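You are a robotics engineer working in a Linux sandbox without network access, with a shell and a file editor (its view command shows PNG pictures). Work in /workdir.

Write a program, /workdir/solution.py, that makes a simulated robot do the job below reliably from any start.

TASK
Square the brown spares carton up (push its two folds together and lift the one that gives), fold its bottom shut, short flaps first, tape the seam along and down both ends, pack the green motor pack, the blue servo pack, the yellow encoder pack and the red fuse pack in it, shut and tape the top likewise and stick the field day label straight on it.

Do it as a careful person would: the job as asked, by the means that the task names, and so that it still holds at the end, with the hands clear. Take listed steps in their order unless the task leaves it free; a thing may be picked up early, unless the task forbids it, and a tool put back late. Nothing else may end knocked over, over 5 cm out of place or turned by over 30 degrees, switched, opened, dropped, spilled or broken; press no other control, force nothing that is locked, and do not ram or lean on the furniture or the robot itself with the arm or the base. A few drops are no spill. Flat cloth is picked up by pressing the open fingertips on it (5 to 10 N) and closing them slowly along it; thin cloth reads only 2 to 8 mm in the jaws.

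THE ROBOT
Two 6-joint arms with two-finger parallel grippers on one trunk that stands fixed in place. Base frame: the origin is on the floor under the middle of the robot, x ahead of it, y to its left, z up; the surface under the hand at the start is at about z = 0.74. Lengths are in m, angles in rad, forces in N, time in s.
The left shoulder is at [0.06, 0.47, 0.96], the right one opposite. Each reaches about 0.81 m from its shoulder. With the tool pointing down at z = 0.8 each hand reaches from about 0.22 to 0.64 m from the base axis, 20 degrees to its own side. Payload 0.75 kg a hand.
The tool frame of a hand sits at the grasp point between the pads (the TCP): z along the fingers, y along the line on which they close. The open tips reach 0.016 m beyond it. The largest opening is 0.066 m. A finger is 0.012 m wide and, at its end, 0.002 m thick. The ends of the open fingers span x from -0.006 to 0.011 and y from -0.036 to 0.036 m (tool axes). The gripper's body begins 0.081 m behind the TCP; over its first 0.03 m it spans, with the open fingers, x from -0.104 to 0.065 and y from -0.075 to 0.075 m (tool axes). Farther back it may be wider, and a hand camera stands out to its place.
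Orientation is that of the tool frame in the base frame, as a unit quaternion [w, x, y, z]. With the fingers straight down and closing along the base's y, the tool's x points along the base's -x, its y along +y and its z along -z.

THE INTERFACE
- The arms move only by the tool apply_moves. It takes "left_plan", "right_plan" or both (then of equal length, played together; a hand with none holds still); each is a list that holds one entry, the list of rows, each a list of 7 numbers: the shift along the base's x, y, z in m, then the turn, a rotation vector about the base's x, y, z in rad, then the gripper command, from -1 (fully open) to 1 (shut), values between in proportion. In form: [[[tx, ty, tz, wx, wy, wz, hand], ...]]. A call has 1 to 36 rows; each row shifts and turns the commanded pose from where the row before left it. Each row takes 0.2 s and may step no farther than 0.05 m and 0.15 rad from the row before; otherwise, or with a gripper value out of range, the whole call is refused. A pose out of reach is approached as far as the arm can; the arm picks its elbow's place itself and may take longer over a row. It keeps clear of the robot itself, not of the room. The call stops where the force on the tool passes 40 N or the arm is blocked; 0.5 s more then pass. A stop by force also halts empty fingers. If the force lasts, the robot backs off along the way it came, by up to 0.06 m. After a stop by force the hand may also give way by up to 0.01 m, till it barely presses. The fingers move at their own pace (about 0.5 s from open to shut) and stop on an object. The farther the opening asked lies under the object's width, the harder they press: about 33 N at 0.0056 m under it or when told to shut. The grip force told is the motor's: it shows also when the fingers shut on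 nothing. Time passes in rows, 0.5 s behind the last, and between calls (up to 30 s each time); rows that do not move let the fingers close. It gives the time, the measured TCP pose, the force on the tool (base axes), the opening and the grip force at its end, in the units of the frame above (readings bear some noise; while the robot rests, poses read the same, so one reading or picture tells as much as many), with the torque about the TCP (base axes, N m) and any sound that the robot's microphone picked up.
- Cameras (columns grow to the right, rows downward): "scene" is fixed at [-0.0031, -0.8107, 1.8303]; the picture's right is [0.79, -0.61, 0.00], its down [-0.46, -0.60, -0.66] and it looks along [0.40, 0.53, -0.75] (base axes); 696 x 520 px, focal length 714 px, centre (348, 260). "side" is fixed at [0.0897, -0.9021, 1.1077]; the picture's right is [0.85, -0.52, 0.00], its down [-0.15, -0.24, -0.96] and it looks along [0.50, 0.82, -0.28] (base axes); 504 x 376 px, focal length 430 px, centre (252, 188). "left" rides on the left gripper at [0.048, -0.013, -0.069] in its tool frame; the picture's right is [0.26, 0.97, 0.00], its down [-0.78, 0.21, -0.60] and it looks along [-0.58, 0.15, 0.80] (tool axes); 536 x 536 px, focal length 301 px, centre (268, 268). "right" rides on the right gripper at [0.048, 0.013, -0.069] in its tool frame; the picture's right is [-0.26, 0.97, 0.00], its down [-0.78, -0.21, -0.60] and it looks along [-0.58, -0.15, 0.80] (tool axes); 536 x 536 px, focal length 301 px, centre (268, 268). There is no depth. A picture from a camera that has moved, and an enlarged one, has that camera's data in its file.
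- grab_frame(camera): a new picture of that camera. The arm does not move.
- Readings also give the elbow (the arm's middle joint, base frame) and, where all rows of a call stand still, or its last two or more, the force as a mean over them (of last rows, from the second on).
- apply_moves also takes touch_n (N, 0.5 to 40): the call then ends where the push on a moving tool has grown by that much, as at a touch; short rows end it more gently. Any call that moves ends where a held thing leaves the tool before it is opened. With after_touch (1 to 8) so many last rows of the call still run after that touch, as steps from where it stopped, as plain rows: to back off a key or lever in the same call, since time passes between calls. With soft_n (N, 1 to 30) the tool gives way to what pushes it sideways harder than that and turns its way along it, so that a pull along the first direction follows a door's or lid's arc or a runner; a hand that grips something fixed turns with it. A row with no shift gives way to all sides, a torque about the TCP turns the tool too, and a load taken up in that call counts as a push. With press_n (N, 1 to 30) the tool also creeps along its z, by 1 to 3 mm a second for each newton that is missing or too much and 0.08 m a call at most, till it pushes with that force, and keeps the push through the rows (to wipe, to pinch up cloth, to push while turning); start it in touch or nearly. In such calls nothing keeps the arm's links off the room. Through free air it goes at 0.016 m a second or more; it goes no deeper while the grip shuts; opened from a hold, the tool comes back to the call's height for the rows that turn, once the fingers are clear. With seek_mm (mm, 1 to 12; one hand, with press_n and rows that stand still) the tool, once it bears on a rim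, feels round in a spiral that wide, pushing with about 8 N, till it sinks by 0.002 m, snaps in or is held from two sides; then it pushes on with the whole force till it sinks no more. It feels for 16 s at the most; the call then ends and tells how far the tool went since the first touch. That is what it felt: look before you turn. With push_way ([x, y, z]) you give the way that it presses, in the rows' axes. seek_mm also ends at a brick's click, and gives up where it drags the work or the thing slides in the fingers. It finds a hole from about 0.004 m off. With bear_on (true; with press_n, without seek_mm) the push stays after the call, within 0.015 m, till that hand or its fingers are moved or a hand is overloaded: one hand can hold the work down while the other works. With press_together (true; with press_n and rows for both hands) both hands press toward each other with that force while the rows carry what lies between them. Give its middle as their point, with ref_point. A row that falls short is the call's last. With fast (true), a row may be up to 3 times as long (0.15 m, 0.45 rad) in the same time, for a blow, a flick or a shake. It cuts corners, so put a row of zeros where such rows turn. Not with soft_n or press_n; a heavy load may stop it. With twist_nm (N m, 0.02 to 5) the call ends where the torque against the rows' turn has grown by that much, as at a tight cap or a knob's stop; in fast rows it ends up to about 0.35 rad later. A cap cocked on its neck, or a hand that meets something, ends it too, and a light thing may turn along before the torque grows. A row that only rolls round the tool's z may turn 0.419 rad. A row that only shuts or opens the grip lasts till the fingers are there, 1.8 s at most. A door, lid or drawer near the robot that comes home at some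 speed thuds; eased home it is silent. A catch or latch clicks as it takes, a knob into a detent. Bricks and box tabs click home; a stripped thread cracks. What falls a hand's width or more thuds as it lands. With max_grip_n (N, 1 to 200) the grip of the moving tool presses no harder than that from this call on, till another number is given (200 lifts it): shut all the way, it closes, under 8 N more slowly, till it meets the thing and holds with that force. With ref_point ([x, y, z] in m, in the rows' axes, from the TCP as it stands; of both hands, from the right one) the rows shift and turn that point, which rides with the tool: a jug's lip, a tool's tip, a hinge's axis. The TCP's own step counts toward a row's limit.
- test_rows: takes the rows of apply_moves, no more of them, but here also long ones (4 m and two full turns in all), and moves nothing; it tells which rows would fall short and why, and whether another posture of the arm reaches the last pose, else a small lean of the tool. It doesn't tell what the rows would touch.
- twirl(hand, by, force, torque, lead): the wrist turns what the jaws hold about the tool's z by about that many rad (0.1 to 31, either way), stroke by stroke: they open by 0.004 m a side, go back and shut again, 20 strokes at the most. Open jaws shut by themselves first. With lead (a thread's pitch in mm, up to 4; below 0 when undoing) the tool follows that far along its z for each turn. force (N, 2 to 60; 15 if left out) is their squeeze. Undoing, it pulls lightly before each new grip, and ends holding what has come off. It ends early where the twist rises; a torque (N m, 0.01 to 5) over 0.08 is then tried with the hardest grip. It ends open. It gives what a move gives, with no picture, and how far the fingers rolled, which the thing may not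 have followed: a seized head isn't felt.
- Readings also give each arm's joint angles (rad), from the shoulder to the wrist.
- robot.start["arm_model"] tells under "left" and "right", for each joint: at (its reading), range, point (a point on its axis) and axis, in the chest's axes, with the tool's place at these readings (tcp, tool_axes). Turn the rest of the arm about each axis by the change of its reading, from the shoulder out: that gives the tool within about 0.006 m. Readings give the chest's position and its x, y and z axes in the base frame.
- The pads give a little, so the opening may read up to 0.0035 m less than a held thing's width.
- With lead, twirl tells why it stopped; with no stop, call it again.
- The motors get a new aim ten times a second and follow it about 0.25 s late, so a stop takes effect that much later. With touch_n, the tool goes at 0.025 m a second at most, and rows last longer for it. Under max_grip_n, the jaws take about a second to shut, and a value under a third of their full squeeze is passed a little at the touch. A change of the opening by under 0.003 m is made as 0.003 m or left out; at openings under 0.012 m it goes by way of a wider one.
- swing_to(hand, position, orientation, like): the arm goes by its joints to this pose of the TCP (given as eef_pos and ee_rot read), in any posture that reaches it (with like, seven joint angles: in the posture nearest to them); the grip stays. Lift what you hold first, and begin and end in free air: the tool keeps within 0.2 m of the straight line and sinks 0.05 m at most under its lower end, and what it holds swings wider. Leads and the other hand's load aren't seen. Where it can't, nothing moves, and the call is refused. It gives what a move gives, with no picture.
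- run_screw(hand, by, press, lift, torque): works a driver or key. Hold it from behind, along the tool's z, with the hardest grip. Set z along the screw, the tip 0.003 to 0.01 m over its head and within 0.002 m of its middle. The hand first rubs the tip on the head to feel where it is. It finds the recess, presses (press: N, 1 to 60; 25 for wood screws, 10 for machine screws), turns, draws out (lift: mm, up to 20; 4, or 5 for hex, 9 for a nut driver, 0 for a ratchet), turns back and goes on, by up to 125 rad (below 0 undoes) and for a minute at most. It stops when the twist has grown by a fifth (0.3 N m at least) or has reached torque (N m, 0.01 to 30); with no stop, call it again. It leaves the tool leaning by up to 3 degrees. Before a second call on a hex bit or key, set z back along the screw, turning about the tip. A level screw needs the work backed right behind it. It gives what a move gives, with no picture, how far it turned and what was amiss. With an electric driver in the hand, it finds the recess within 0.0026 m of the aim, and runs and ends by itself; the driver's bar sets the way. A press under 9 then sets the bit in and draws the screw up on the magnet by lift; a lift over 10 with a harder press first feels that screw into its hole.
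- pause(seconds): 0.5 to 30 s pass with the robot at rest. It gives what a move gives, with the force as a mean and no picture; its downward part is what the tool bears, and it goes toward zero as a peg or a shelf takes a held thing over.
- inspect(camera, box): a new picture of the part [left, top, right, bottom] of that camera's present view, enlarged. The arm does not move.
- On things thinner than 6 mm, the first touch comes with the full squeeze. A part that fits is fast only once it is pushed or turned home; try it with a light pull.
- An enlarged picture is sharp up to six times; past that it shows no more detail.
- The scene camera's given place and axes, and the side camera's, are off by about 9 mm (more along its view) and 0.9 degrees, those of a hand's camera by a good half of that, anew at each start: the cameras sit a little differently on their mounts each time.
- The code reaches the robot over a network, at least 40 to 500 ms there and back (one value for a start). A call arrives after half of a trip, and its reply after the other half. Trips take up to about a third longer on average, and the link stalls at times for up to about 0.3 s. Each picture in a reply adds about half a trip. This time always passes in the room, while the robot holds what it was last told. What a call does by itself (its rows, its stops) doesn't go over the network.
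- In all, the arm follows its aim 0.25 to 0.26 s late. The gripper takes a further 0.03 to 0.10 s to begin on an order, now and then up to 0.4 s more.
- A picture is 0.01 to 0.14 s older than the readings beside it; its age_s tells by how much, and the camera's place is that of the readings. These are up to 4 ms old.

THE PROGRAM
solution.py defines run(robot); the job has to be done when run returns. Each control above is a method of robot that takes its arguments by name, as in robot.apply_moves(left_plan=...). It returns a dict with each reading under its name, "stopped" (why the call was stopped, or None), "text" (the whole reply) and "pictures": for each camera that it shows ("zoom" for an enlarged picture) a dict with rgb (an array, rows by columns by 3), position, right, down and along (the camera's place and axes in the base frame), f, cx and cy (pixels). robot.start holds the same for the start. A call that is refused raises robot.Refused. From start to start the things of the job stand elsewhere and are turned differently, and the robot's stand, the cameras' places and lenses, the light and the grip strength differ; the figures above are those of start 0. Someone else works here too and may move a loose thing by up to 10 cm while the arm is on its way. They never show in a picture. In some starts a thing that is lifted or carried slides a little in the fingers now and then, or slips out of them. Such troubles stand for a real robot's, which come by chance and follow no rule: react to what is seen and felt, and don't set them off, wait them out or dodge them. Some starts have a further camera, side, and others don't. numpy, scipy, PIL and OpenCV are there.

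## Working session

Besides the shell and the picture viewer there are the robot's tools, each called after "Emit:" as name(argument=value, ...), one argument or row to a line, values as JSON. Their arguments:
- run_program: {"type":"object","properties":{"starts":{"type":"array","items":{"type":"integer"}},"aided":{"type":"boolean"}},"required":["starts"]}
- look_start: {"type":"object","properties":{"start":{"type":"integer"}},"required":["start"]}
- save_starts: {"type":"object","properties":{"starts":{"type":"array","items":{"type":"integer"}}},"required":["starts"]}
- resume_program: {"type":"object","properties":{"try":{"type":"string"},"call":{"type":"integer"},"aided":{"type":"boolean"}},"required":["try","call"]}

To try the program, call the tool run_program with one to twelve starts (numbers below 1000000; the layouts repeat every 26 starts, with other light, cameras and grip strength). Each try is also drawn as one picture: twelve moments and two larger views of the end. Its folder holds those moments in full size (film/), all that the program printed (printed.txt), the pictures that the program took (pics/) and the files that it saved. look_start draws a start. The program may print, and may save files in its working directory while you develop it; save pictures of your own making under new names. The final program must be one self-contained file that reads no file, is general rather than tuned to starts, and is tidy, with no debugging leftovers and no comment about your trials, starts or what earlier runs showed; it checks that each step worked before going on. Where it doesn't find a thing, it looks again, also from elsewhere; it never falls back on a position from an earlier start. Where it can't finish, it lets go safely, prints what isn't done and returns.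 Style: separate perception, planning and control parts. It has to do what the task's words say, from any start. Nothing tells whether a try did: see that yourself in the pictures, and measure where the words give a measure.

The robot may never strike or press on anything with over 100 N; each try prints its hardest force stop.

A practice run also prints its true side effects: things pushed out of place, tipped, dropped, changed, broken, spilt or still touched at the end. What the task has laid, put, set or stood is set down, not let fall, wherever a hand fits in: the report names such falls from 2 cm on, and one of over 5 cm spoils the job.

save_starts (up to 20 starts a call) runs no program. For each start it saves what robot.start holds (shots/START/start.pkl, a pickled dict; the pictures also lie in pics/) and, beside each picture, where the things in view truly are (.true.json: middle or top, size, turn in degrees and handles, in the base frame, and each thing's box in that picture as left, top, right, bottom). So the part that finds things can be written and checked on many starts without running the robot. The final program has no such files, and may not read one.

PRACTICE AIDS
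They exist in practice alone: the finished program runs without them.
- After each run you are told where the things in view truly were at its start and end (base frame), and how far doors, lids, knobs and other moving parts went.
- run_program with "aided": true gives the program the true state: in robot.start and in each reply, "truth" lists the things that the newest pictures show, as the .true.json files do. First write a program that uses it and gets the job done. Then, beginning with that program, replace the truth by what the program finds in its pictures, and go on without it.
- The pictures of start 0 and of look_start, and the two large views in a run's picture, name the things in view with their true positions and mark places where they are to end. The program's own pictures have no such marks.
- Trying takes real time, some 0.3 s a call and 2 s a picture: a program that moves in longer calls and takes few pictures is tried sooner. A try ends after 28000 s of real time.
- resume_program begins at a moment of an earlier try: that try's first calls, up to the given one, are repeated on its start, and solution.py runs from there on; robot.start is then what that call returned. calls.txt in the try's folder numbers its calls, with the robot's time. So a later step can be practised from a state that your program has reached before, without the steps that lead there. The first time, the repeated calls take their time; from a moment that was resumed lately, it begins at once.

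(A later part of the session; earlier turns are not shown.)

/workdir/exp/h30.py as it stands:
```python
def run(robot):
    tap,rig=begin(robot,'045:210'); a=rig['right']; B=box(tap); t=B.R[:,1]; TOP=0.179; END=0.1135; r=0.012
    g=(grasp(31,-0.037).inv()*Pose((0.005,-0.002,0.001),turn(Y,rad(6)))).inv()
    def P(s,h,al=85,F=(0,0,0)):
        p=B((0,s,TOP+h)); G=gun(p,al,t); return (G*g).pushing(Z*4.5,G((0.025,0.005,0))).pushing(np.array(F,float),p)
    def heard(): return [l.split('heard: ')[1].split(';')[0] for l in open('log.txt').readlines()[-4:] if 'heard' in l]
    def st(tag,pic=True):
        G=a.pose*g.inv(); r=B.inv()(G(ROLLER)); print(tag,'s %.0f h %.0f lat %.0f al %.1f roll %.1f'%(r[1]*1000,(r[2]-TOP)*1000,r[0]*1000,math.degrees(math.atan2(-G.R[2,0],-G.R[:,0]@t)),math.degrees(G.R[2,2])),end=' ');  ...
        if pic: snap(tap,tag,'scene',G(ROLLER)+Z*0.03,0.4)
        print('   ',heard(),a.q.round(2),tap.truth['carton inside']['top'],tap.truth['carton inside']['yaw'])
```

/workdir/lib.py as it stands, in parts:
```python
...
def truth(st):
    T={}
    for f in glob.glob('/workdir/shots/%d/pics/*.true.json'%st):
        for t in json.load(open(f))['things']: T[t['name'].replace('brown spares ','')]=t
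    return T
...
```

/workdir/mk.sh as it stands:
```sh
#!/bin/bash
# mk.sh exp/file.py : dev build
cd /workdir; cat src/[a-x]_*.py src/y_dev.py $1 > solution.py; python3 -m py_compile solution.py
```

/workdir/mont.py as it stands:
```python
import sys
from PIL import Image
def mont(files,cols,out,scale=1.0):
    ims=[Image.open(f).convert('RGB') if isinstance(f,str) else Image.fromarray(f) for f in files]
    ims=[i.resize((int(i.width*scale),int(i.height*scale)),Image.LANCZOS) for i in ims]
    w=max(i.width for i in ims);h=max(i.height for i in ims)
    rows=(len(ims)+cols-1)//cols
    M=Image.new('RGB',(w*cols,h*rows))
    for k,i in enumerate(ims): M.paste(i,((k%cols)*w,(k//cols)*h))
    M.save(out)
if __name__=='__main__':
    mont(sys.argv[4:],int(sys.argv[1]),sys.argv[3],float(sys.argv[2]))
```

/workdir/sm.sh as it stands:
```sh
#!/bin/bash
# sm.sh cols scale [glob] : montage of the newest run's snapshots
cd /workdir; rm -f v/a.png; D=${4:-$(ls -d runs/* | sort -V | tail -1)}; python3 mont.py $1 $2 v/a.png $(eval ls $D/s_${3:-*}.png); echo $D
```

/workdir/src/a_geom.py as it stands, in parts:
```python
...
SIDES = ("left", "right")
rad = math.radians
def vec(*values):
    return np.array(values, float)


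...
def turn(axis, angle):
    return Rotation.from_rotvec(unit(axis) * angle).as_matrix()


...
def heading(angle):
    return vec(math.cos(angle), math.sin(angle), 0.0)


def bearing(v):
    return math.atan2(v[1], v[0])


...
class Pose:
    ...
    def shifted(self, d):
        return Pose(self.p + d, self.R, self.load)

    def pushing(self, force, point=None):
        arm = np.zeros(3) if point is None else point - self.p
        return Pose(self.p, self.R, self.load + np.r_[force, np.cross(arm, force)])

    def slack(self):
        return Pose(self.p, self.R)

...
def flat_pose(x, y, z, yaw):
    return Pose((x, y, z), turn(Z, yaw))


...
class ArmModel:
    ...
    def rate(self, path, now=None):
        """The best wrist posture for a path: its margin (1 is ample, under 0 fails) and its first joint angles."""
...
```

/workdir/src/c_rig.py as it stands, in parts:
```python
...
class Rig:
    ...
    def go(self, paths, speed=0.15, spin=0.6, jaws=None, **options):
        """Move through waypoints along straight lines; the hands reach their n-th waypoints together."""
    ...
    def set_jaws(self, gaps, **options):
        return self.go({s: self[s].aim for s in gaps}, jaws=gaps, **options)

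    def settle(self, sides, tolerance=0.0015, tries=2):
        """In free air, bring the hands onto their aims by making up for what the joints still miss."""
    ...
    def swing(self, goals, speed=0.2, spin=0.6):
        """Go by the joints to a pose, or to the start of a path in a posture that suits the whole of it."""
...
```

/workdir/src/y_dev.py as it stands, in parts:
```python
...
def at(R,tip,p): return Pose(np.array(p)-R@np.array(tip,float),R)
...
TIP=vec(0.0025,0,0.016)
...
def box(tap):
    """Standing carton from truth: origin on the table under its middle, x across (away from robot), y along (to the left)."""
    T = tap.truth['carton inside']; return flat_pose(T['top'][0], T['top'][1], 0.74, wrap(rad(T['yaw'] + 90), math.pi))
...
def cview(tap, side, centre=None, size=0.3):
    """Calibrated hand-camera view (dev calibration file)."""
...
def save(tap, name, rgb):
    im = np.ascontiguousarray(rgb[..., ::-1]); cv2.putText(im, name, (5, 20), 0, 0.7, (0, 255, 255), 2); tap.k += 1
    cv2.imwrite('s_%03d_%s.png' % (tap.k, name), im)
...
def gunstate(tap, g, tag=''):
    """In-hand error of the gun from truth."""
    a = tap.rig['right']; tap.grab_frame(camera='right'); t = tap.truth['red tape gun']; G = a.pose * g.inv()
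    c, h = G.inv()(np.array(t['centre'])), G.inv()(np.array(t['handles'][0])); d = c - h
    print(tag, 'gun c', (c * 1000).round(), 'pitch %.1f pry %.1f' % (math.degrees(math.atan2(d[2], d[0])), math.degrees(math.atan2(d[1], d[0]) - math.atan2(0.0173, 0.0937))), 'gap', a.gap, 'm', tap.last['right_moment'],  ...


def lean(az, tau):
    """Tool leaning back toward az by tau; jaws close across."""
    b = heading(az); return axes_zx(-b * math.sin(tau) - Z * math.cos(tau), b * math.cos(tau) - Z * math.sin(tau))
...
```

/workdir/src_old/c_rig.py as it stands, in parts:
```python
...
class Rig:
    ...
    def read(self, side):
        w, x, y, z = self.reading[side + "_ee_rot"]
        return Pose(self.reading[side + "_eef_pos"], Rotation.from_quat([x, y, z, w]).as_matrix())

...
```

Emit:
resume_program(
  try="046_start25",
  call=231,
  aided=true,
)

```text
start 25: the program ran to its end; ended at 373 s after 21 calls; force stops 0; side effects: sp carton back bottom is still touched; sp gun is still touched; picture: runs/048_start25/film.png
truly, at the start (base frame, m): green motor pack middle [0.439, 0.077, 0.76], turned -136.0 degrees; brown spares carton inside top [0.475, -0.175, 0.818], turned -90.0 degrees; blue servo pack middle [0.533, 0.196, 0.757], turned -100.0 degrees; yellow encoder pack middle [0.448, 0.231, 0.759], turned -25.0 degrees; red fuse pack middle [0.541, 0.092, 0.752], turned -51.0 degrees; field day label middle [0.625, 0.07, 0.815], turned -90.0 degrees; brown spares carton left bottom flap middle [0.435, -0.14, 0.748], turned to 0.0 degrees (shut 90.0, open 0.0); brown spares carton front bottom flap middle [0.431, -0.175, 0.742], turned to 0.0 degrees (shut 90.0, open 0.0); brown spares carton left wall middle [0.52, -0.14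, 0.748], turned to 2.0 degrees (shut 90.0, open 0.0); brown spares carton back bottom flap middle [0.431, -0.325, 0.751], turned to 0.0 degrees (shut 90.0, open 0.0); brown spares carton right bottom flap middle [0.435, -0.36, 0.744], turned to -0.0 degrees (shut 90.0, open 0.0); brown spares carton back wall middle [0.52, -0.325, 0.751], turned to 178.0 degrees (shut 90.0, open 0.0); brown spares carton left top flap middle [0.605, -0.14, 0.748], turned to 0.0 degrees (shut 90.0, open 0.0); brown spares carton front top flap middle [0.609, -0.175, 0.742], turned to 0.0 degrees (shut 90.0, open 0.0); brown spares carton right wall middle [0.52, -0.36, 0.744], turned to 2.0 degrees (shut 90.0, open 0.0)
truly, at the end (base frame, m): brown spares carton middle [0.366, -0.221, 0.866], turned -57.0 degrees; green motor pack middle [0.42, 0.34, 0.76], turned -177.0 degrees; brown spares carton inside top [0.431, -0.179, 0.911], turned -57.0 degrees; blue servo pack middle [0.498, 0.378, 0.774], turned -173.0 degrees; yellow encoder pack middle [0.402, 0.409, 0.759], turned 1.0 degrees; red fuse pack middle [0.516, 0.284, 0.752], turned 6.0 degrees; field day label middle [0.625, 0.07, 0.815], turned -90.0 degrees; brown spares carton back bottom flap middle [0.463, -0.158, 0.917], turned to 90.4 degrees (shut 90.0, open 0.0); brown spares carton left bottom flap middle [0.39, -0.118, 0.913], turned to 90.7 degrees (shut 90.0, open 0.0); red tape gun middle [0.326, -0.022, 1.01], turned -57.0 degrees; brown spares carton back wall middle [0.495, -0.137, 0.866], turned to 90.1 degrees (shut 90.0, open 0.0); brown spares carton left wall middle [0.369, -0.086, 0.866], turned to 89.9 degrees (shut 90.0, open 0.0); brown spares carton front bottom flap middle [0.398, -0.2, 0.917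], turned to 90.3 degrees (shut 90.0, open 0.0); brown spares carton right bottom flap middle [0.471, -0.241, 0.913], turned to 90.7 degrees (shut 90.0, open 0.0); brown spares carton back top flap middle [0.495, -0.137, 0.778], turned to 0.4 degrees (shut 90.0, open 0.0); brown spares carton left top flap middle [0.369, -0.086, 0.781], turned to -0.0 degrees (shut 90.0, open 0.0)
truly, parts that move: brown spares carton left bottom flap turns from 90 (shut) to 0 (open) degrees: 0 at the start, 0 to 91.1 on the way, 90.7 at the end; brown spares carton front bottom flap turns from 90 (shut) to 0 (open) degrees: 0 at the start, 0 to 90.4 on the way, 90.3 at the end; brown spares carton left wall turns from 90 (shut) to 0 (open) degrees: 2 at the start, 2 to 89.9 on the way, 89.9 at the end; brown spares carton back bottom flap turns from 90 (shut) to 0 (open) degrees: 0 at the start, 0 to 90.4 on the way, 90.4 at the end; brown spares carton right bottom flap turns from 90 (shut) to 0 (open) degrees: -0 at the start, -0 to 91.2 on the way, 90.7 at the end; brown spares carton back wall turns from 90 (shut) to 0 (open) degrees: 178 at the start, 90.1 to 178 on the way, 90.1 at the end; brown spares carton left top flap turns from 90 (shut) to 0 (open) degrees: 0 at the start, 0 to 0 on the way, -0 at the end; brown spares carton front top flap turns from 90 (shut) to 0 (open) degrees: 0 at the start, 0 to 0 on the way, 0 at the end
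round s 135 h 2 lat 1 al 25.4 roll -0.7  gun c [-0.  1. -1.] pitch -0.1 pry 0.9 gap 0.0218 m [0.21, 0.21, -0.1] f [-1.   1.4 -1.9]  233
    ['rip'] [ 1.51  0.74  1.04 -1.33  1.48 -2.58] [0.429, -0.18, 0.911] -57.0
settled s 131 h -9 lat 2 al 24.7 roll -0.1  gun c [-1.  1. -0.] pitch 0.2 pry 0.9 gap 0.0218 m [0.21, 0.06, 0.01] f [-0.3 -0.6 -2.4]  235
    ['rip'] [ 1.51  0.76  1.05 -1.33  1.48 -2.57] [0.429, -0.18, 0.911] -57.0
in s 126 h -13 lat -4 al 23.9 roll -0.0  gun c [-1.  1.  1.] pitch 0.5 pry 0.0 gap 0.0218 m [0.87, 0.55, 0.14] f [-2.6 13.9 -5.1]  237
    ['rip'] [ 1.51  0.75  1.1  -1.34  1.48 -2.55] [0.429, -0.18, 0.911] -57.0
50 s 126 h -48 lat -3 al 24.4 roll -0.4  gun c [-0.  1.  1.] pitch -0.1 pry 0.6 gap 0.0218 m [0.72, 0.52, -0.06] f [-4.6  5.5 -1.3]  239
    ['rip'] [ 1.51  0.78  1.15 -1.35  1.45 -2.45] [0.429, -0.18, 0.911] -57.0
al35 s 126 h -57 lat -4 al 33.9 roll 0.4  gun c [-1.  1.  0.] pitch -0.2 pry 0.4 gap 0.0218 m [0.63, 0.34, 0.05] f [-2.   9.4 -5. ]  242
    [] [ 1.48  0.65  1.27 -1.28  1.35 -2.36] [0.429, -0.18, 0.911] -57.0
al45 s 126 h -58 lat -5 al 44.2 roll 0.2  gun c [-0. -2.  1.] pitch -0.0 pry 0.6 gap 0.0218 m [0.71, 0.36, 0.08] f [-1.4 10.9 -4.7]  244
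    [] [ 1.42  0.51  1.39 -1.21  1.24 -2.27] [0.429, -0.18, 0.911] -57.0
al55 s 129 h -58 lat -2 al 53.9 roll 0.1  gun c [ 1. -1.  1.] pitch 0.3 pry 0.3 gap 0.0218 m [0.67, 0.26, 0.1] f [-1.8 10.4 -1.9]  246
    ['snap'] [ 1.36  0.37  1.51 -1.15  1.1  -2.2 ] [0.431, -0.179, 0.911] -57.0
pull s 134 h -67 lat 0 al 54.9 roll 0.2  gun c [-0. -1.  0.] pitch 0.6 pry 0.4 gap 0.0218 m [0.13, 0.08, -0.05] f [-0.8 -3.2 -3.3]  248
    ['snap'] [ 1.36  0.4   1.49 -1.14  1.1  -2.18] [0.431, -0.179, 0.911] -57.0
away s 149 h -53 lat 0 al 55.2 roll -0.0  gun c [ 1. -1.  1.] pitch 0.1 pry 0.4 gap 0.0218 m [0.23, 0.04, 0.09] f [-1.6 -5.5 -5. ]  250
    [] [ 1.38  0.42  1.41 -1.12  1.14 -2.22] [0.431, -0.179, 0.911] -57.0
252
```

```bash
cd /workdir; ./sm.sh 3 0.8
```

```text
runs/048_start25
```

View /workdir/v/a.png

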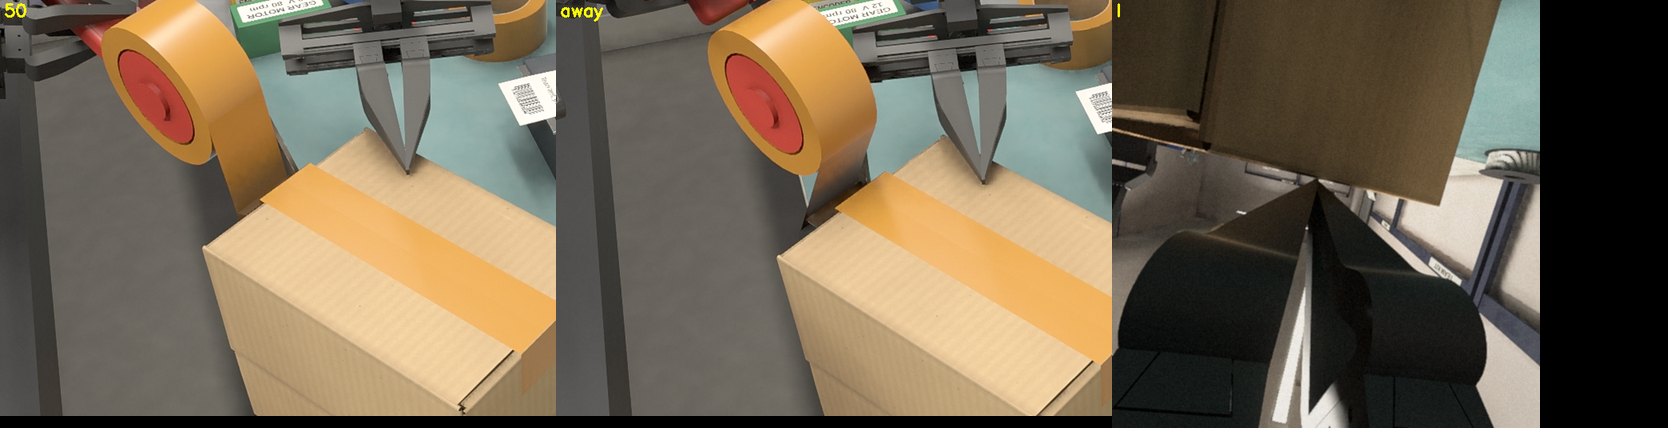

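```bash
cd /workdir; cat >> src/y_dev.py <<'EOF'
SG = {'left': 1, 'right': -1}
def fork(s, c, yaw, roll, out=0.0, F=0.0):
    e = heading(yaw + math.pi / 2); o = e * SG[s]
    R = turn(e, roll) @ lean(bearing(o), rad(90 - 10 * math.cos(roll)))
    return at(R, TIP, c + o * (0.1135 + out)).pushing(-o * F)
def carry_path(s, c0, yaw0, c1, yaw1, r0, roll, zc, F):
    hi0, hi1 = vec(*c0[:2], zc), vec(*c1[:2], zc)
    return [fork(s, c0, yaw0, r0, 0, F)] + [fork(s, hi0 + (hi1 - hi0) * k, yaw0 + (yaw1 - yaw0) * k, r0 + roll * k, 0, F) for k in np.linspace(0, 1, 9)] + [fork(s, c1, yaw1, r0 + roll, 0, F)]
EOF
sed 's/045:210/048:252/' exp/h30.py > exp/e32.py; cat >> exp/e32.py <<'EOF'
    rig.go({'right':[P(END+0.04,0.03,55),P(0.05,0.07,60),P(-0.15,0.05,60)]},speed=0.12)
    rig.go({'left':rig['left'].aim.slack().shifted(Z*0.05+t*0.03)},speed=0.06)
    G=flat_pose(0.544,-0.566,0.769,rad(10)); W=lambda dz,k=1: (G*g).shifted(Z*dz).pushing(Z*4.5*k,G((0.025,0.005,dz)))
    rig.swing({'right':[W(0.2),W(0)]},spin=0.4); rig.go({'right':W(0.025)}); rig.settle(['right']); gunstate(tap,g,'over')
    rig.go({'right':[W(0),W(-0.002,0)]},speed=0.03); gunstate(tap,g,'down'); rig.set_jaws({'right':0.055}); rig.go({'right':[W(0.03,0).shifted(-G.R[:,0]*0.015),W(0.22,0)]},speed=0.1); gunstate(tap,g,'off'); print(tap.truth['red tape gun'])
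    V=at(lean(bearing(t),rad(50)),TIP,B((0,END+0.10,TOP+0.02)))
    rig.set_jaws({'left':0.066}); rig.go({'left':V.shifted(Z*0.03)}); save(tap,'far',cview(tap,'left').rgb); print(tap.n)
    B=box(tap); c0=B((0,0,0.115)); c1=vec(0.43,-0.17,0.74+0.0055+0.173-0.115); best=[]
    for r0 in (-180,-90,0,90):
        for roll in (180,-180):
            for y1 in (15,30):
                print(r0,roll,y1,[round(rig[s].model.rate([fork(s,c0+Z*0.15,B.yaw,rad(r0),0.03)]+carry_path(s,c0,B.yaw,c1,rad(y1),rad(r0),rad(roll),0.91,7)+[fork(s,c1+Z*0.15,rad(y1),rad(r0+roll),0.03)])[0],1) for s in SIDES],end='; ')
EOF
./mk.sh exp/e32.py; python3 dry.py 048:252 v | cut -c1-700
```

```text
over gun c [-130.  577.  229.] pitch -70.3 pry -78.8 gap 0.0 m [0.23, 0.04, 0.09] f [-1.6 -5.5 -5. ] stale 260
down gun c [-125.  573.  263.] pitch -68.2 pry -77.0 gap 0.0 m [0.23, 0.04, 0.09] f [-1.6 -5.5 -5. ] stale 262
off gun c [-129.  576.   38.] pitch -71.2 pry -79.4 gap 0.055 m [0.23, 0.04, 0.09] f [-1.6 -5.5 -5. ] stale 265
{'name': 'red tape gun', 'centre': [0.326, -0.022, 1.01], 'size': [0.307, 0.125, 0.058], 'yaw': -57.0, 'tilt': 91, 'foot_top_z': [0.849, 1.172], 'handles': [[0.289, 0.036, 1.077]]}

Traceback (most recent call last):
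  File "/workdir/dry.py", line 48, in <module>
    with contextlib.redirect_stdout(buf if len(sys.argv)<3 else sys.stdout): G['run'](f)
  File "/workdir/solution.py", line 624, in run
    rig.set_jaws({'left':0.066}); rig.go({'left':V.shifted(Z*0.03)}); save(tap,'far',cview(tap,'left').rgb); print(tap.n)
  File "/workdir/solution.py", line 378, in go
    return self.play(steps, **options)
  File "/workdir/solution.py", line 350, in play
    tracks = {s: list(zip(poses, self[s].track(poses))) for s, poses in paths.items()}
  File "/workdir/solution.py", line 296, in track
    raise Trouble("a move of the %s arm is out of reach" % self.side)
<run_path>.Trouble: a move of the left arm is out of reach
```

```bash
cd /workdir; sed -i "s/rig.go({'left':V.shifted(Z\*0.03)})/rig.swing({'left':V.shifted(Z*0.03)})/" exp/e32.py; ./mk.sh exp/e32.py; python3 dry.py 048:252 v | tail -3 | cut -c1-900
```

```text
{'name': 'red tape gun', 'centre': [0.326, -0.022, 1.01], 'size': [0.307, 0.125, 0.058], 'yaw': -57.0, 'tilt': 91, 'foot_top_z': [0.849, 1.172], 'handles': [[0.289, 0.036, 1.077]]}
268
-180 180 15 [-1.0, -1.0]; -180 180 30 [-1.0, -1.0]; -180 -180 15 [-0.4, 0.1]; -180 -180 30 [-0.4, -0.0]; -90 180 15 [0.6, -1.0]; -90 180 30 [0.8, -1.0]; -90 -180 15 [-1.0, -0.1]; -90 -180 30 [-1.0, -0.6]; 0 180 15 [-1.0, 0.1]; 0 180 30 [-0.8, -0.1]; 0 -180 15 [0.6, -1.0]; 0 -180 30 [-0.8, -1.0]; 90 180 15 [-1.0, -0.2]; 90 180 30 [-1.0, -0.6]; 90 -180 15 [0.6, -1.0]; 90 -180 30 [0.8, -1.0]; dry ok, t=406
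```

```bash
cd /workdir; cat > k5.py <<'EOF'
exec(open('k4.py').read().split("g=grasp")[0])
HAND=np.array([[0,.075,-.081],[0,-.075,-.081],[0,.075,-.105],[0,-.075,-.105],[.065,.02,-.06],[.065,-.02,-.06],[.065,.02,-.1],[.065,-.02,-.1],[-.104,.021,-.1],[-.104,-.021,-.1],[-.104,.021,-.15],[-.104,-.021,-.15]])
def opt(s,c0,y0,c1,y1,roll,zc=0.91):
    res=[]
    for r0 in range(-180,180,30):
        P=[fork(s,c0+Z*0.12,y0,rad(r0),0.03)]+carry_path(s,c0,y0,c1,y1,rad(r0),rad(roll),zc,7)[::1]+[fork(s,c1+Z*0.14,y1,rad(r0+roll),0.03)]
        low=min(p(HAND)[:,2].min() for p in (P[1],P[-2]))-0.74
        if low>0.006: res.append((round(M[s].rate(P)[0],1),r0,round(low*1000)))
    return max(res) if res else None
for (x0,y0,a0),(x1,y1,a1) in (((.43,-.18,30),(.43,-.18,30)),((.43,-.18,30),(.43,-.15,10)),((.43,-.18,30),(.43,-0.02,20)),((.43,-.12,10),(.43,-.12,10)),((.43,-.12,0),(.43,-.12,0)),((.43,0,0),(.43,0,0)),((.38,-.18,30),(.38,-.15,15))):
    for roll in (180,-180):
        print((x0,y0,a0),(x1,y1,a1),roll,[opt(s,vec(x0,y0,0.85),rad(a0),vec(x1,y1,0.8085),rad(a1),roll) for s in SIDES])
EOF
time python3 k5.py
```

```text
(0.43, -0.18, 30) (0.43, -0.18, 30) 180 [(1.2, -150, 15), (-0.6, 120, 9)]
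(0.43, -0.18, 30) (0.43, -0.18, 30) -180 [(1.2, 150, 15), (0.2, 150, 15)]
(0.43, -0.18, 30) (0.43, -0.15, 10) 180 [(1.0, -150, 15), (0.3, 120, 9)]
(0.43, -0.18, 30) (0.43, -0.15, 10) -180 [(1.2, 150, 15), (0.5, -180, 20)]
(0.43, -0.18, 30) (0.43, -0.02, 20) 180 [(1.7, -150, 15), (-0.2, 120, 9)]
(0.43, -0.18, 30) (0.43, -0.02, 20) -180 [(1.7, 150, 15), (0.5, -180, 20)]
(0.43, -0.12, 10) (0.43, -0.12, 10) 180 [(1.3, -180, 20), (0.7, 120, 9)]
(0.43, -0.12, 10) (0.43, -0.12, 10) -180 [(1.2, -150, 15), (1.3, -180, 20)]
(0.43, -0.12, 0) (0.43, -0.12, 0) 180 [(1.0, -180, 20), (1.3, 120, 9)]
(0.43, -0.12, 0) (0.43, -0.12, 0) -180 [(1.0, -180, 20), (1.4, -150, 15)]
(0.43, 0, 0) (0.43, 0, 0) 180 [(1.5, -180, 20), (1.5, -180, 20)]
(0.43, 0, 0) (0.43, 0, 0) -180 [(1.4, -180, 20), (1.4, -180, 20)]
(0.38, -0.18, 30) (0.38, -0.15, 15) 180 [(1.4, -150, 15), (0.8, 120, 9)]
(0.38, -0.18, 30) (0.38, -0.15, 15) -180 [(1.5, 150, 15), (0.8, -180, 20)]
real	0m1.286s
user	0m1.406s
sys	0m0.044s
```

```bash
cd /workdir; ls; ls src exp runs | head -150; cat mk.sh; wc -l src/*.py
```

```text
__pycache__
ba1.py
ba2.py
ba3.py
ba4.py
cal
dry.py
exp
fit2.py
fit3.py
fit4.py
fitk.py
k2.py
k3.py
k4.py
k5.py
kin.py
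lib.py
mk.sh
mont.py
pics
runs
shots
sm.sh
solution.py
src
src_old
start0
summ.py
t_ik.py
v
exp:
e1.py
e10.py
e11.py
e12.py
e13.py
e14.py
e15.py
e16.py
e17.py
e18.py
e19.py
e2.py
e20.py
e21.py
e22.py
e23.py
e24.py
e25.py
e26.py
e27.py
e28.py
e29.py
e3.py
e30.py
e31.py
e32.py
e4.py
e5.py
e6.py
e7.py
e8.py
e9.py
h26.py
h30.py

runs:
003_start0
004_start0
005_start25
006_start25
007_start25
008_start25
009_start25
010_start25
011_start25
012_start25
013_start25
014_start25
014_start4
015_start25
016_start25
017_start25
018_start25
019_start25
020_start25
021_start25
022_start25
023_start25
024_start25
025_start25
026_start25
027_start25
028_start25
029_start25
030_start25
031_start25
032_start25
033_start25
034_start25
035_start25
036_start25
037_start25
038_start25
039_start25
040_start25
041_start25
042_start25
043_start25
044_start25
045_start25
046_start25
047_start25
048_start25

src:
a_geom.py
b_view.py
c_rig.py
y_dev.py
#!/bin/bash
# mk.sh exp/file.py : dev build
cd /workdir; cat src/[a-x]_*.py src/y_dev.py $1 > solution.py; python3 -m py_compile solution.py
  207 src/a_geom.py
   40 src/b_view.py
  169 src/c_rig.py
  191 src/y_dev.py
  607 total
```

```bash
cd /workdir; cat src/a_geom.py src/b_view.py src/c_rig.py
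```

```text
import math

import cv2
import numpy as np
from scipy.optimize import least_squares
from scipy.spatial.transform import Rotation

# ======================================================================
# Geometry
# ======================================================================

X, Y, Z = np.eye(3)
SIDES = ("left", "right")
rad = math.radians


def vec(*values):
    return np.array(values, float)


def unit(v):
    v = np.asarray(v, float)
    return v / np.linalg.norm(v)


def norm(v):
    return float(np.linalg.norm(v))


def turn(axis, angle):
    return Rotation.from_rotvec(unit(axis) * angle).as_matrix()


def from_rotvec(w):
    return Rotation.from_rotvec(w).as_matrix()


def to_rotvec(R):
    return Rotation.from_matrix(R).as_rotvec()


def wrap(angle, period=2 * math.pi):
    return (angle + period / 2) % period - period / 2


def heading(angle):
    return vec(math.cos(angle), math.sin(angle), 0.0)


def bearing(v):
    return math.atan2(v[1], v[0])


def axes_zy(z, y):
    """The rotation with this z axis whose y axis lies nearest to y."""
    z = unit(z)
    y = unit(np.asarray(y, float) - z * np.dot(y, z))
    return np.column_stack([np.cross(y, z), y, z])


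def axes_zx(z, x):
    """The rotation with this z axis whose x axis lies nearest to x."""
    return axes_zy(z, np.cross(z, x))


class Pose:
    """A rigid frame: origin p and axes R. As a goal for a hand it may carry a force and a moment to exert."""

    def __init__(self, p=(0, 0, 0), R=None, load=None):
        self.p = np.array(p, float)
        self.R = np.eye(3) if R is None else np.array(R, float)
        self.load = np.zeros(6) if load is None else load

    def __mul__(self, other):
        return Pose(self.p + self.R @ other.p, self.R @ other.R)

    def __call__(self, points):
        return np.asarray(points, float) @ self.R.T + self.p

    def inv(self):
        return Pose(-self.R.T @ self.p, self.R.T)

    def shifted(self, d):
        return Pose(self.p + d, self.R, self.load)

    def pushing(self, force, point=None):
        arm = np.zeros(3) if point is None else point - self.p
        return Pose(self.p, self.R, self.load + np.r_[force, np.cross(arm, force)])

    def slack(self):
        return Pose(self.p, self.R)

    def turned(self, R, about=None):
        about = self.p if about is None else about
        return Pose(about + R @ (self.p - about), R @ self.R)

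    def toward(self, other, s):
        w = to_rotvec(other.R @ self.R.T)
        return Pose(self.p + s * (other.p - self.p), from_rotvec(s * w) @ self.R,
                    self.load + s * (other.load - self.load))

    def gap(self, other):
        return norm(other.p - self.p), norm(to_rotvec(other.R @ self.R.T))

    @property
    def yaw(self):
        return bearing(self.R[:, 0])


def flat_pose(x, y, z, yaw):
    return Pose((x, y, z), turn(Z, yaw))


# How the soft joints behave, from the shoulder to the wrist.
JOINT_STIFFNESS = vec(75, 190, 150, 44, 42, 10)  # N m/rad
JOINT_FRICTION = vec(2.5, 11, 8, 3.5, 4, 4) / 1000  # rad that a moving joint trails by
JOINT_SAG = vec(0, 2.7, 2.7, 10, 6, 2) / 1000  # rad for each N m of the arm's own weight


class ArmModel:
    """Kinematics of one arm, from the joint axes that the robot reports."""

    def __init__(self, model, chest):
        used = [i for i, a in enumerate(model["axis"]) if norm(a) > 0.5]
        self.used = used
        self.at = np.array(model["at"])[used]
        self.limits = np.array(model["range"])[used]
        self.points = np.array(model["point"])[used] + chest
        self.axes = np.array([unit(model["axis"][i]) for i in used])
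        axes = np.array(model["tool_axes"]).T
        self.tool = Pose(np.array(model["tcp"]) + chest, axes_zy(axes[:, 2], axes[:, 1]))
        self.shoulder = self.points[1]
        self.upper = norm(self.points[2] - self.points[1])
        self.fore = norm(self.points[4] - self.points[2])
        self.hand = norm(self.tool.p - self.points[4])
        self.zero = self.chain(np.zeros(6))
        rise = self.zero[1][2] - self.shoulder
        self.crook = math.atan2(rise[0], rise[2])

    def chain(self, q):
        """The tool's pose, a point on each joint's axis, and the axes."""
        move, points, axes = Pose(), [], []
        for point, axis, change in zip(self.points, self.axes, q - self.at):
            points.append(move(point))
            axes.append(move.R @ axis)
            R = from_rotvec(axis * change)
            move = move * Pose(point - R @ point, R)
        return move * self.tool, np.array(points), np.array(axes)

    def solve(self, pose):
        """Both wrist postures that reach the pose with the elbow up; limits are not applied."""
        d = pose.p - self.hand * pose.R[:, 2] - self.shoulder
        reach = norm(d)
        if not 0.1 < reach < self.upper + self.fore - 1e-4:
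            return []
        lift = math.acos((self.upper ** 2 + reach ** 2 - self.fore ** 2) / (2 * self.upper * reach))
        drop = math.acos((self.fore ** 2 + reach ** 2 - self.upper ** 2) / (2 * self.fore * reach))
        slope, swing = math.asin(d[2] / reach), bearing(d)
        q2 = math.pi / 2 - self.crook - slope - lift
        q3 = math.pi / 2 - (slope - drop) - q2
        tool0, _, axes0 = self.zero
        rest = (turn(Z, swing) @ turn(Y, q2 + q3)).T @ pose.R @ tool0.R.T
        bend = math.acos(min(1.0, max(-1.0, rest[2, 2])))
        first, last = math.atan2(rest[1, 2], rest[0, 2]), math.atan2(rest[2, 1], -rest[2, 0])
        s1, s4, s6 = np.sign(axes0[[0, 3, 5], 2])
        return [vec(s1 * swing, q2, q3, s4 * wrap(first + flip), sign * bend, s6 * wrap(last + flip))
                for flip, sign in ((0.0, 1), (math.pi, -1))]

    def room(self, q):
        """How far (rad) the nearest joint is from its limit."""
        return float(min((q - self.limits[:, 0]).min(), (self.limits[:, 1] - q).min()))

    def follow(self, poses, q):
        """Joint angles along a run of near poses, starting from q; None where one is out of reach."""
        track = []
        for pose in poses:
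            options = [q + wrap(s - q) for s in self.solve(pose)]
            if not options:
                return None
            q = min(options, key=lambda s: np.abs(s - q).max())
            track.append(q)
        return np.array(track)

    def rate(self, path, now=None):
        """The best wrist posture for a path: its margin (1 is ample, under 0 fails) and its first joint angles."""
        poses = [a.toward(b, k / n) for a, b in zip(path, path[1:])
                 for n in [1 + int(max(a.gap(b)[0] / 0.04, a.gap(b)[1] / 0.25))] for k in range(n)] + path[-1:]
        stretch = max(norm(p.p - self.hand * p.R[:, 2] - self.shoulder) for p in poses)
        best = (False, -1.0, None)
        for first in self.solve(poses[0]):
            track = self.follow(poses, first)
            if track is not None:
                margin = min((min(self.room(q) for q in track) - 0.08) / 0.2, (np.abs(track[:, 4]).min() - 0.1) / 0.2,
                             (self.upper + self.fore - 0.005 - stretch) / 0.025)
                kept = now is not None and margin > 0.3 and now[4] * first[4] > 0
                best = max(best, (kept, margin, first), key=lambda option: option[:2])
        return best[1:]

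    def give(self, q, load):
        """How far beyond q the joints have to aim to bear the arm's weight and exert the load."""
        tool, points, axes = self.chain(q)
        weight = np.zeros(6)
        for mass, centre, n in ((0.8, points[1:3].mean(0), 2), (0.75, points[[2, 4]].mean(0), 3),
                                (0.75, points[4] + 0.09 * tool.R[:, 2], 6)):
            weight[:n] += (np.cross(centre - points[:n], -9.81 * mass * Z) * axes[:n]).sum(1)
        torque = ((np.cross(tool.p - points, load[:3]) + load[3:]) * axes).sum(1)
        return torque / JOINT_STIFFNESS - JOINT_SAG * weight


# ======================================================================
# Perception: pictures
# ======================================================================


class View:
    """A picture with its camera: pose has x to the picture's right, y down and z along the view."""

    def __init__(self, picture, pose=None):
        self.rgb = np.ascontiguousarray(picture["rgb"], np.uint8)
        self.f = float(picture["f"])
        self.centre = vec(picture["cx"], picture["cy"]) - 0.5
        self.given = Pose(picture["position"], axes_zx(picture["along"], picture["right"]))
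        self.pose = self.given if pose is None else pose
        self.size = vec(self.rgb.shape[1], self.rgb.shape[0])

    def project(self, points):
        local = self.pose.inv()(points)
        return self.centre + self.f * local[..., :2] / np.maximum(local[..., 2:], 1e-3)

    def rays(self, pixels):
        flat = (np.asarray(pixels, float) - self.centre) / self.f
        return np.concatenate([flat, np.ones(flat.shape[:-1] + (1,))], -1) @ self.pose.R.T

    def on_level(self, pixels, z):
        rays = self.rays(pixels)
        return self.pose.p + rays * (z - self.pose.p[2]) / rays[..., 2:]

    def sample(self, points, image=None):
        """The picture's values where it shows these points (an array of rows by columns by 3)."""
        pixels = self.project(points).astype(np.float32)
        return cv2.remap(self.rgb if image is None else image, pixels, None, cv2.INTER_LINEAR)


def grid(frame, half_x, half_y, step):
    """Points on a frame's xy plane, laid out as a picture: x to the right, y upward."""
    x, y = np.meshgrid(np.arange(-half_x, half_x + step / 2, step), np.arange(half_y, -half_y - step / 2, -step))
    return frame(np.dstack([x, y, np.zeros_like(x)]))


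# ======================================================================
# Control: moving the arms
# ======================================================================

MAX_GAP = 0.066
ROW_TIME = 0.2


class Trouble(Exception):
    """A step could not be done or did not pass its check."""


class Arm:
    """One arm: turns true tool poses into commands that make up for its offsets, sag and friction."""

    def __init__(self, side, start):
        self.side = side
        self.model = ArmModel(start["arm_model"][side], np.array(start["chest position"], float))
        self.offsets = np.zeros(6)  # true joint angles less the readings
        self.jaws = -1.0
        self.update(start)
        self.hold()

    def update(self, reply):
        w, x, y, z = reply[self.side + "_ee_rot"]
        self.reported = Pose(reply[self.side + "_eef_pos"], Rotation.from_quat([x, y, z, w]).as_matrix())
        self.read = np.array(reply[self.side + "_joint angles"], float)[self.model.used]
        self.force = np.array(reply[self.side + "_ft_force"], float)
        self.gap = float(reply[self.side + "_finger_gap"])

    @property
    def q(self):
        return self.read + self.offsets

    @property
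    def pose(self):
        return self.model.chain(self.q)[0]

    def hold(self):
        """Take over the robot's own state after a stop: it aims at where it stands."""
        self.aim, self.sent, self.wanted = self.pose, self.reported, self.read
        self.lead, self.trim = np.zeros(6), np.zeros(6)

    def track(self, poses):
        track = self.model.follow(poses, self.q)
        if track is None or min(self.model.room(q - self.offsets) for q in track) < 0.01:
            raise Trouble("a move of the %s arm is out of reach" % self.side)
        return track

    def row(self, pose, q):
        wanted = q - self.offsets + self.model.give(q, pose.load) + self.trim
        self.lead = np.clip(self.lead + 10 * (wanted - self.wanted), -JOINT_FRICTION, JOINT_FRICTION)
        command = self.model.chain(wanted + self.lead)[0]
        step = np.r_[command.p - self.sent.p, to_rotvec(command.R @ self.sent.R.T)]
        step[:3] *= min(1.0, 0.0495 / max(norm(step[:3]), 1e-9))
        step[3:] *= min(1.0, 0.149 / max(norm(step[3:]), 1e-9))
        self.sent = Pose(self.sent.p + step[:3], from_rotvec(step[3:]) @ self.sent.R)
        self.aim, self.wanted = pose, wanted
        return [float(v) for v in step] + [self.jaws]

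    def posture(self, pose):
        """The joint angles for a pose that are nearest the present ones and clear of the limits."""
        options = [q for q in self.model.solve(pose) if self.model.room(q - self.offsets) > 0.03]
        if not options:
            raise Trouble("a pose of the %s arm is out of reach" % self.side)
        return min(options, key=lambda q: np.abs(q - self.q).max() + 3 * (q[4] < 0))


class Rig:
    """Both arms. Goals are true tool poses, given as {side: pose or list of poses}."""

    def __init__(self, robot):
        self.robot = robot
        self.arms = {s: Arm(s, robot.start) for s in SIDES}

    def __getitem__(self, side):
        return self.arms[side]

    def note(self, reply):
        for arm in self.arms.values():
            arm.update(reply)
        return reply

    def jump(self, side, q):
        """Let the robot go to these joint angles by its own way; its aim is known from then on."""
        arm = self[side]
        pose = arm.model.chain(q - arm.offsets)[0]
        x, y, z, w = Rotation.from_matrix(pose.R).as_quat()
        like = np.zeros(7)
        like[arm.model.used] = q - arm.offsets
        self.note(self.robot.swing_to(hand=side, position=pose.p.tolist(), orientation=[w, x, y, z],
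                                      like=like.tolist()))
        arm.hold()
        arm.aim, arm.sent, arm.wanted = arm.model.chain(q)[0], pose, q - arm.offsets

    def take_over(self, side):
        self.jump(side, self[side].q)

    def play(self, paths, **options):
        """Send each hand's poses, one a row. Returns why the robot stopped, or None."""
        tracks = {s: list(zip(poses, self[s].track(poses))) for s, poses in paths.items()}
        for first in range(0, max(len(t) for t in tracks.values()), 36):
            plans = {s + "_plan": [[self[s].row(*step) for step in t[first:first + 36]]] for s, t in tracks.items()}
            reply = self.note(self.robot.apply_moves(**plans, **options))
            if reply["stopped"]:
                for side in tracks:
                    self[side].hold()
                return reply["stopped"]
        return None

    def go(self, paths, speed=0.15, spin=0.6, jaws=None, **options):
        """Move through waypoints along straight lines; the hands reach their n-th waypoints together."""
        for side, gap in (jaws or {}).items():
            self[side].jaws = float(np.clip(1 - 2 * gap / MAX_GAP, -1, 1))
        paths = {s: [self[s].aim] + (p if isinstance(p, list) else [p]) for s, p in paths.items()}
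        legs = max(len(p) for p in paths.values()) - 1
        paths = {s: p + [p[-1]] * (legs + 1 - len(p)) for s, p in paths.items()}
        steps = {s: [] for s in paths}
        for i in range(legs):
            seconds = 0.0
            for s, p in paths.items():
                distance, angle = p[i].gap(p[i + 1])
                seconds = max(seconds, distance / speed, angle / spin, norm(p[i + 1].load - p[i].load) / 20)
                if distance > 0.05:
                    self[s].trim = np.zeros(6)
            rows = max(1, math.ceil(seconds / ROW_TIME - 1e-6))
            for s, p in paths.items():
                steps[s] += [p[i].toward(p[i + 1], k / rows) for k in range(1, rows + 1)]
        return self.play(steps, **options)

    def set_jaws(self, gaps, **options):
        return self.go({s: self[s].aim for s in gaps}, jaws=gaps, **options)

    def settle(self, sides, tolerance=0.0015, tries=2):
        """In free air, bring the hands onto their aims by making up for what the joints still miss."""
        for _ in range(tries):
            late = [self[s] for s in sides if self[s].pose.gap(self[s].aim)[0] > tolerance]
            for arm in late:
                arm.trim = arm.trim + np.clip(arm.track([arm.aim])[0] - arm.q, -0.03, 0.03)
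            if late:
                self.play({arm.side: [arm.aim] for arm in late})

    def swing(self, goals, speed=0.2, spin=0.6):
        """Go by the joints to a pose, or to the start of a path in a posture that suits the whole of it."""
        ends = {}
        for side, goal in goals.items():
            arm, path = self[side], goal if isinstance(goal, list) else [goal]
            here = arm.track([arm.aim])[0]
            margin, there = arm.model.rate(path, here)
            if margin < 0:
                raise Trouble("a move of the %s arm is out of reach" % side)
            arm.trim = np.zeros(6)
            if here[4] * there[4] < 0:
                self.jump(side, there)
                here = there
            ends[side] = here, there, path[0]
        rows = 1
        for side, (a, b, _) in ends.items():
            probe = [self[side].model.chain(a + (b - a) * k / 12)[0] for k in range(13)]
            for u, v in zip(probe, probe[1:]):
                distance, angle = u.gap(v)
                rows = max(rows, math.ceil(12 * max(distance / speed, angle / spin) / ROW_TIME))
        return self.play({s: [self[s].model.chain(a + (b - a) * k / rows)[0] for k in range(1, rows)] + [goal]
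                          for s, (a, b, goal) in ends.items()})

    def pause(self, seconds):
        self.note(self.robot.pause(seconds=seconds))
```

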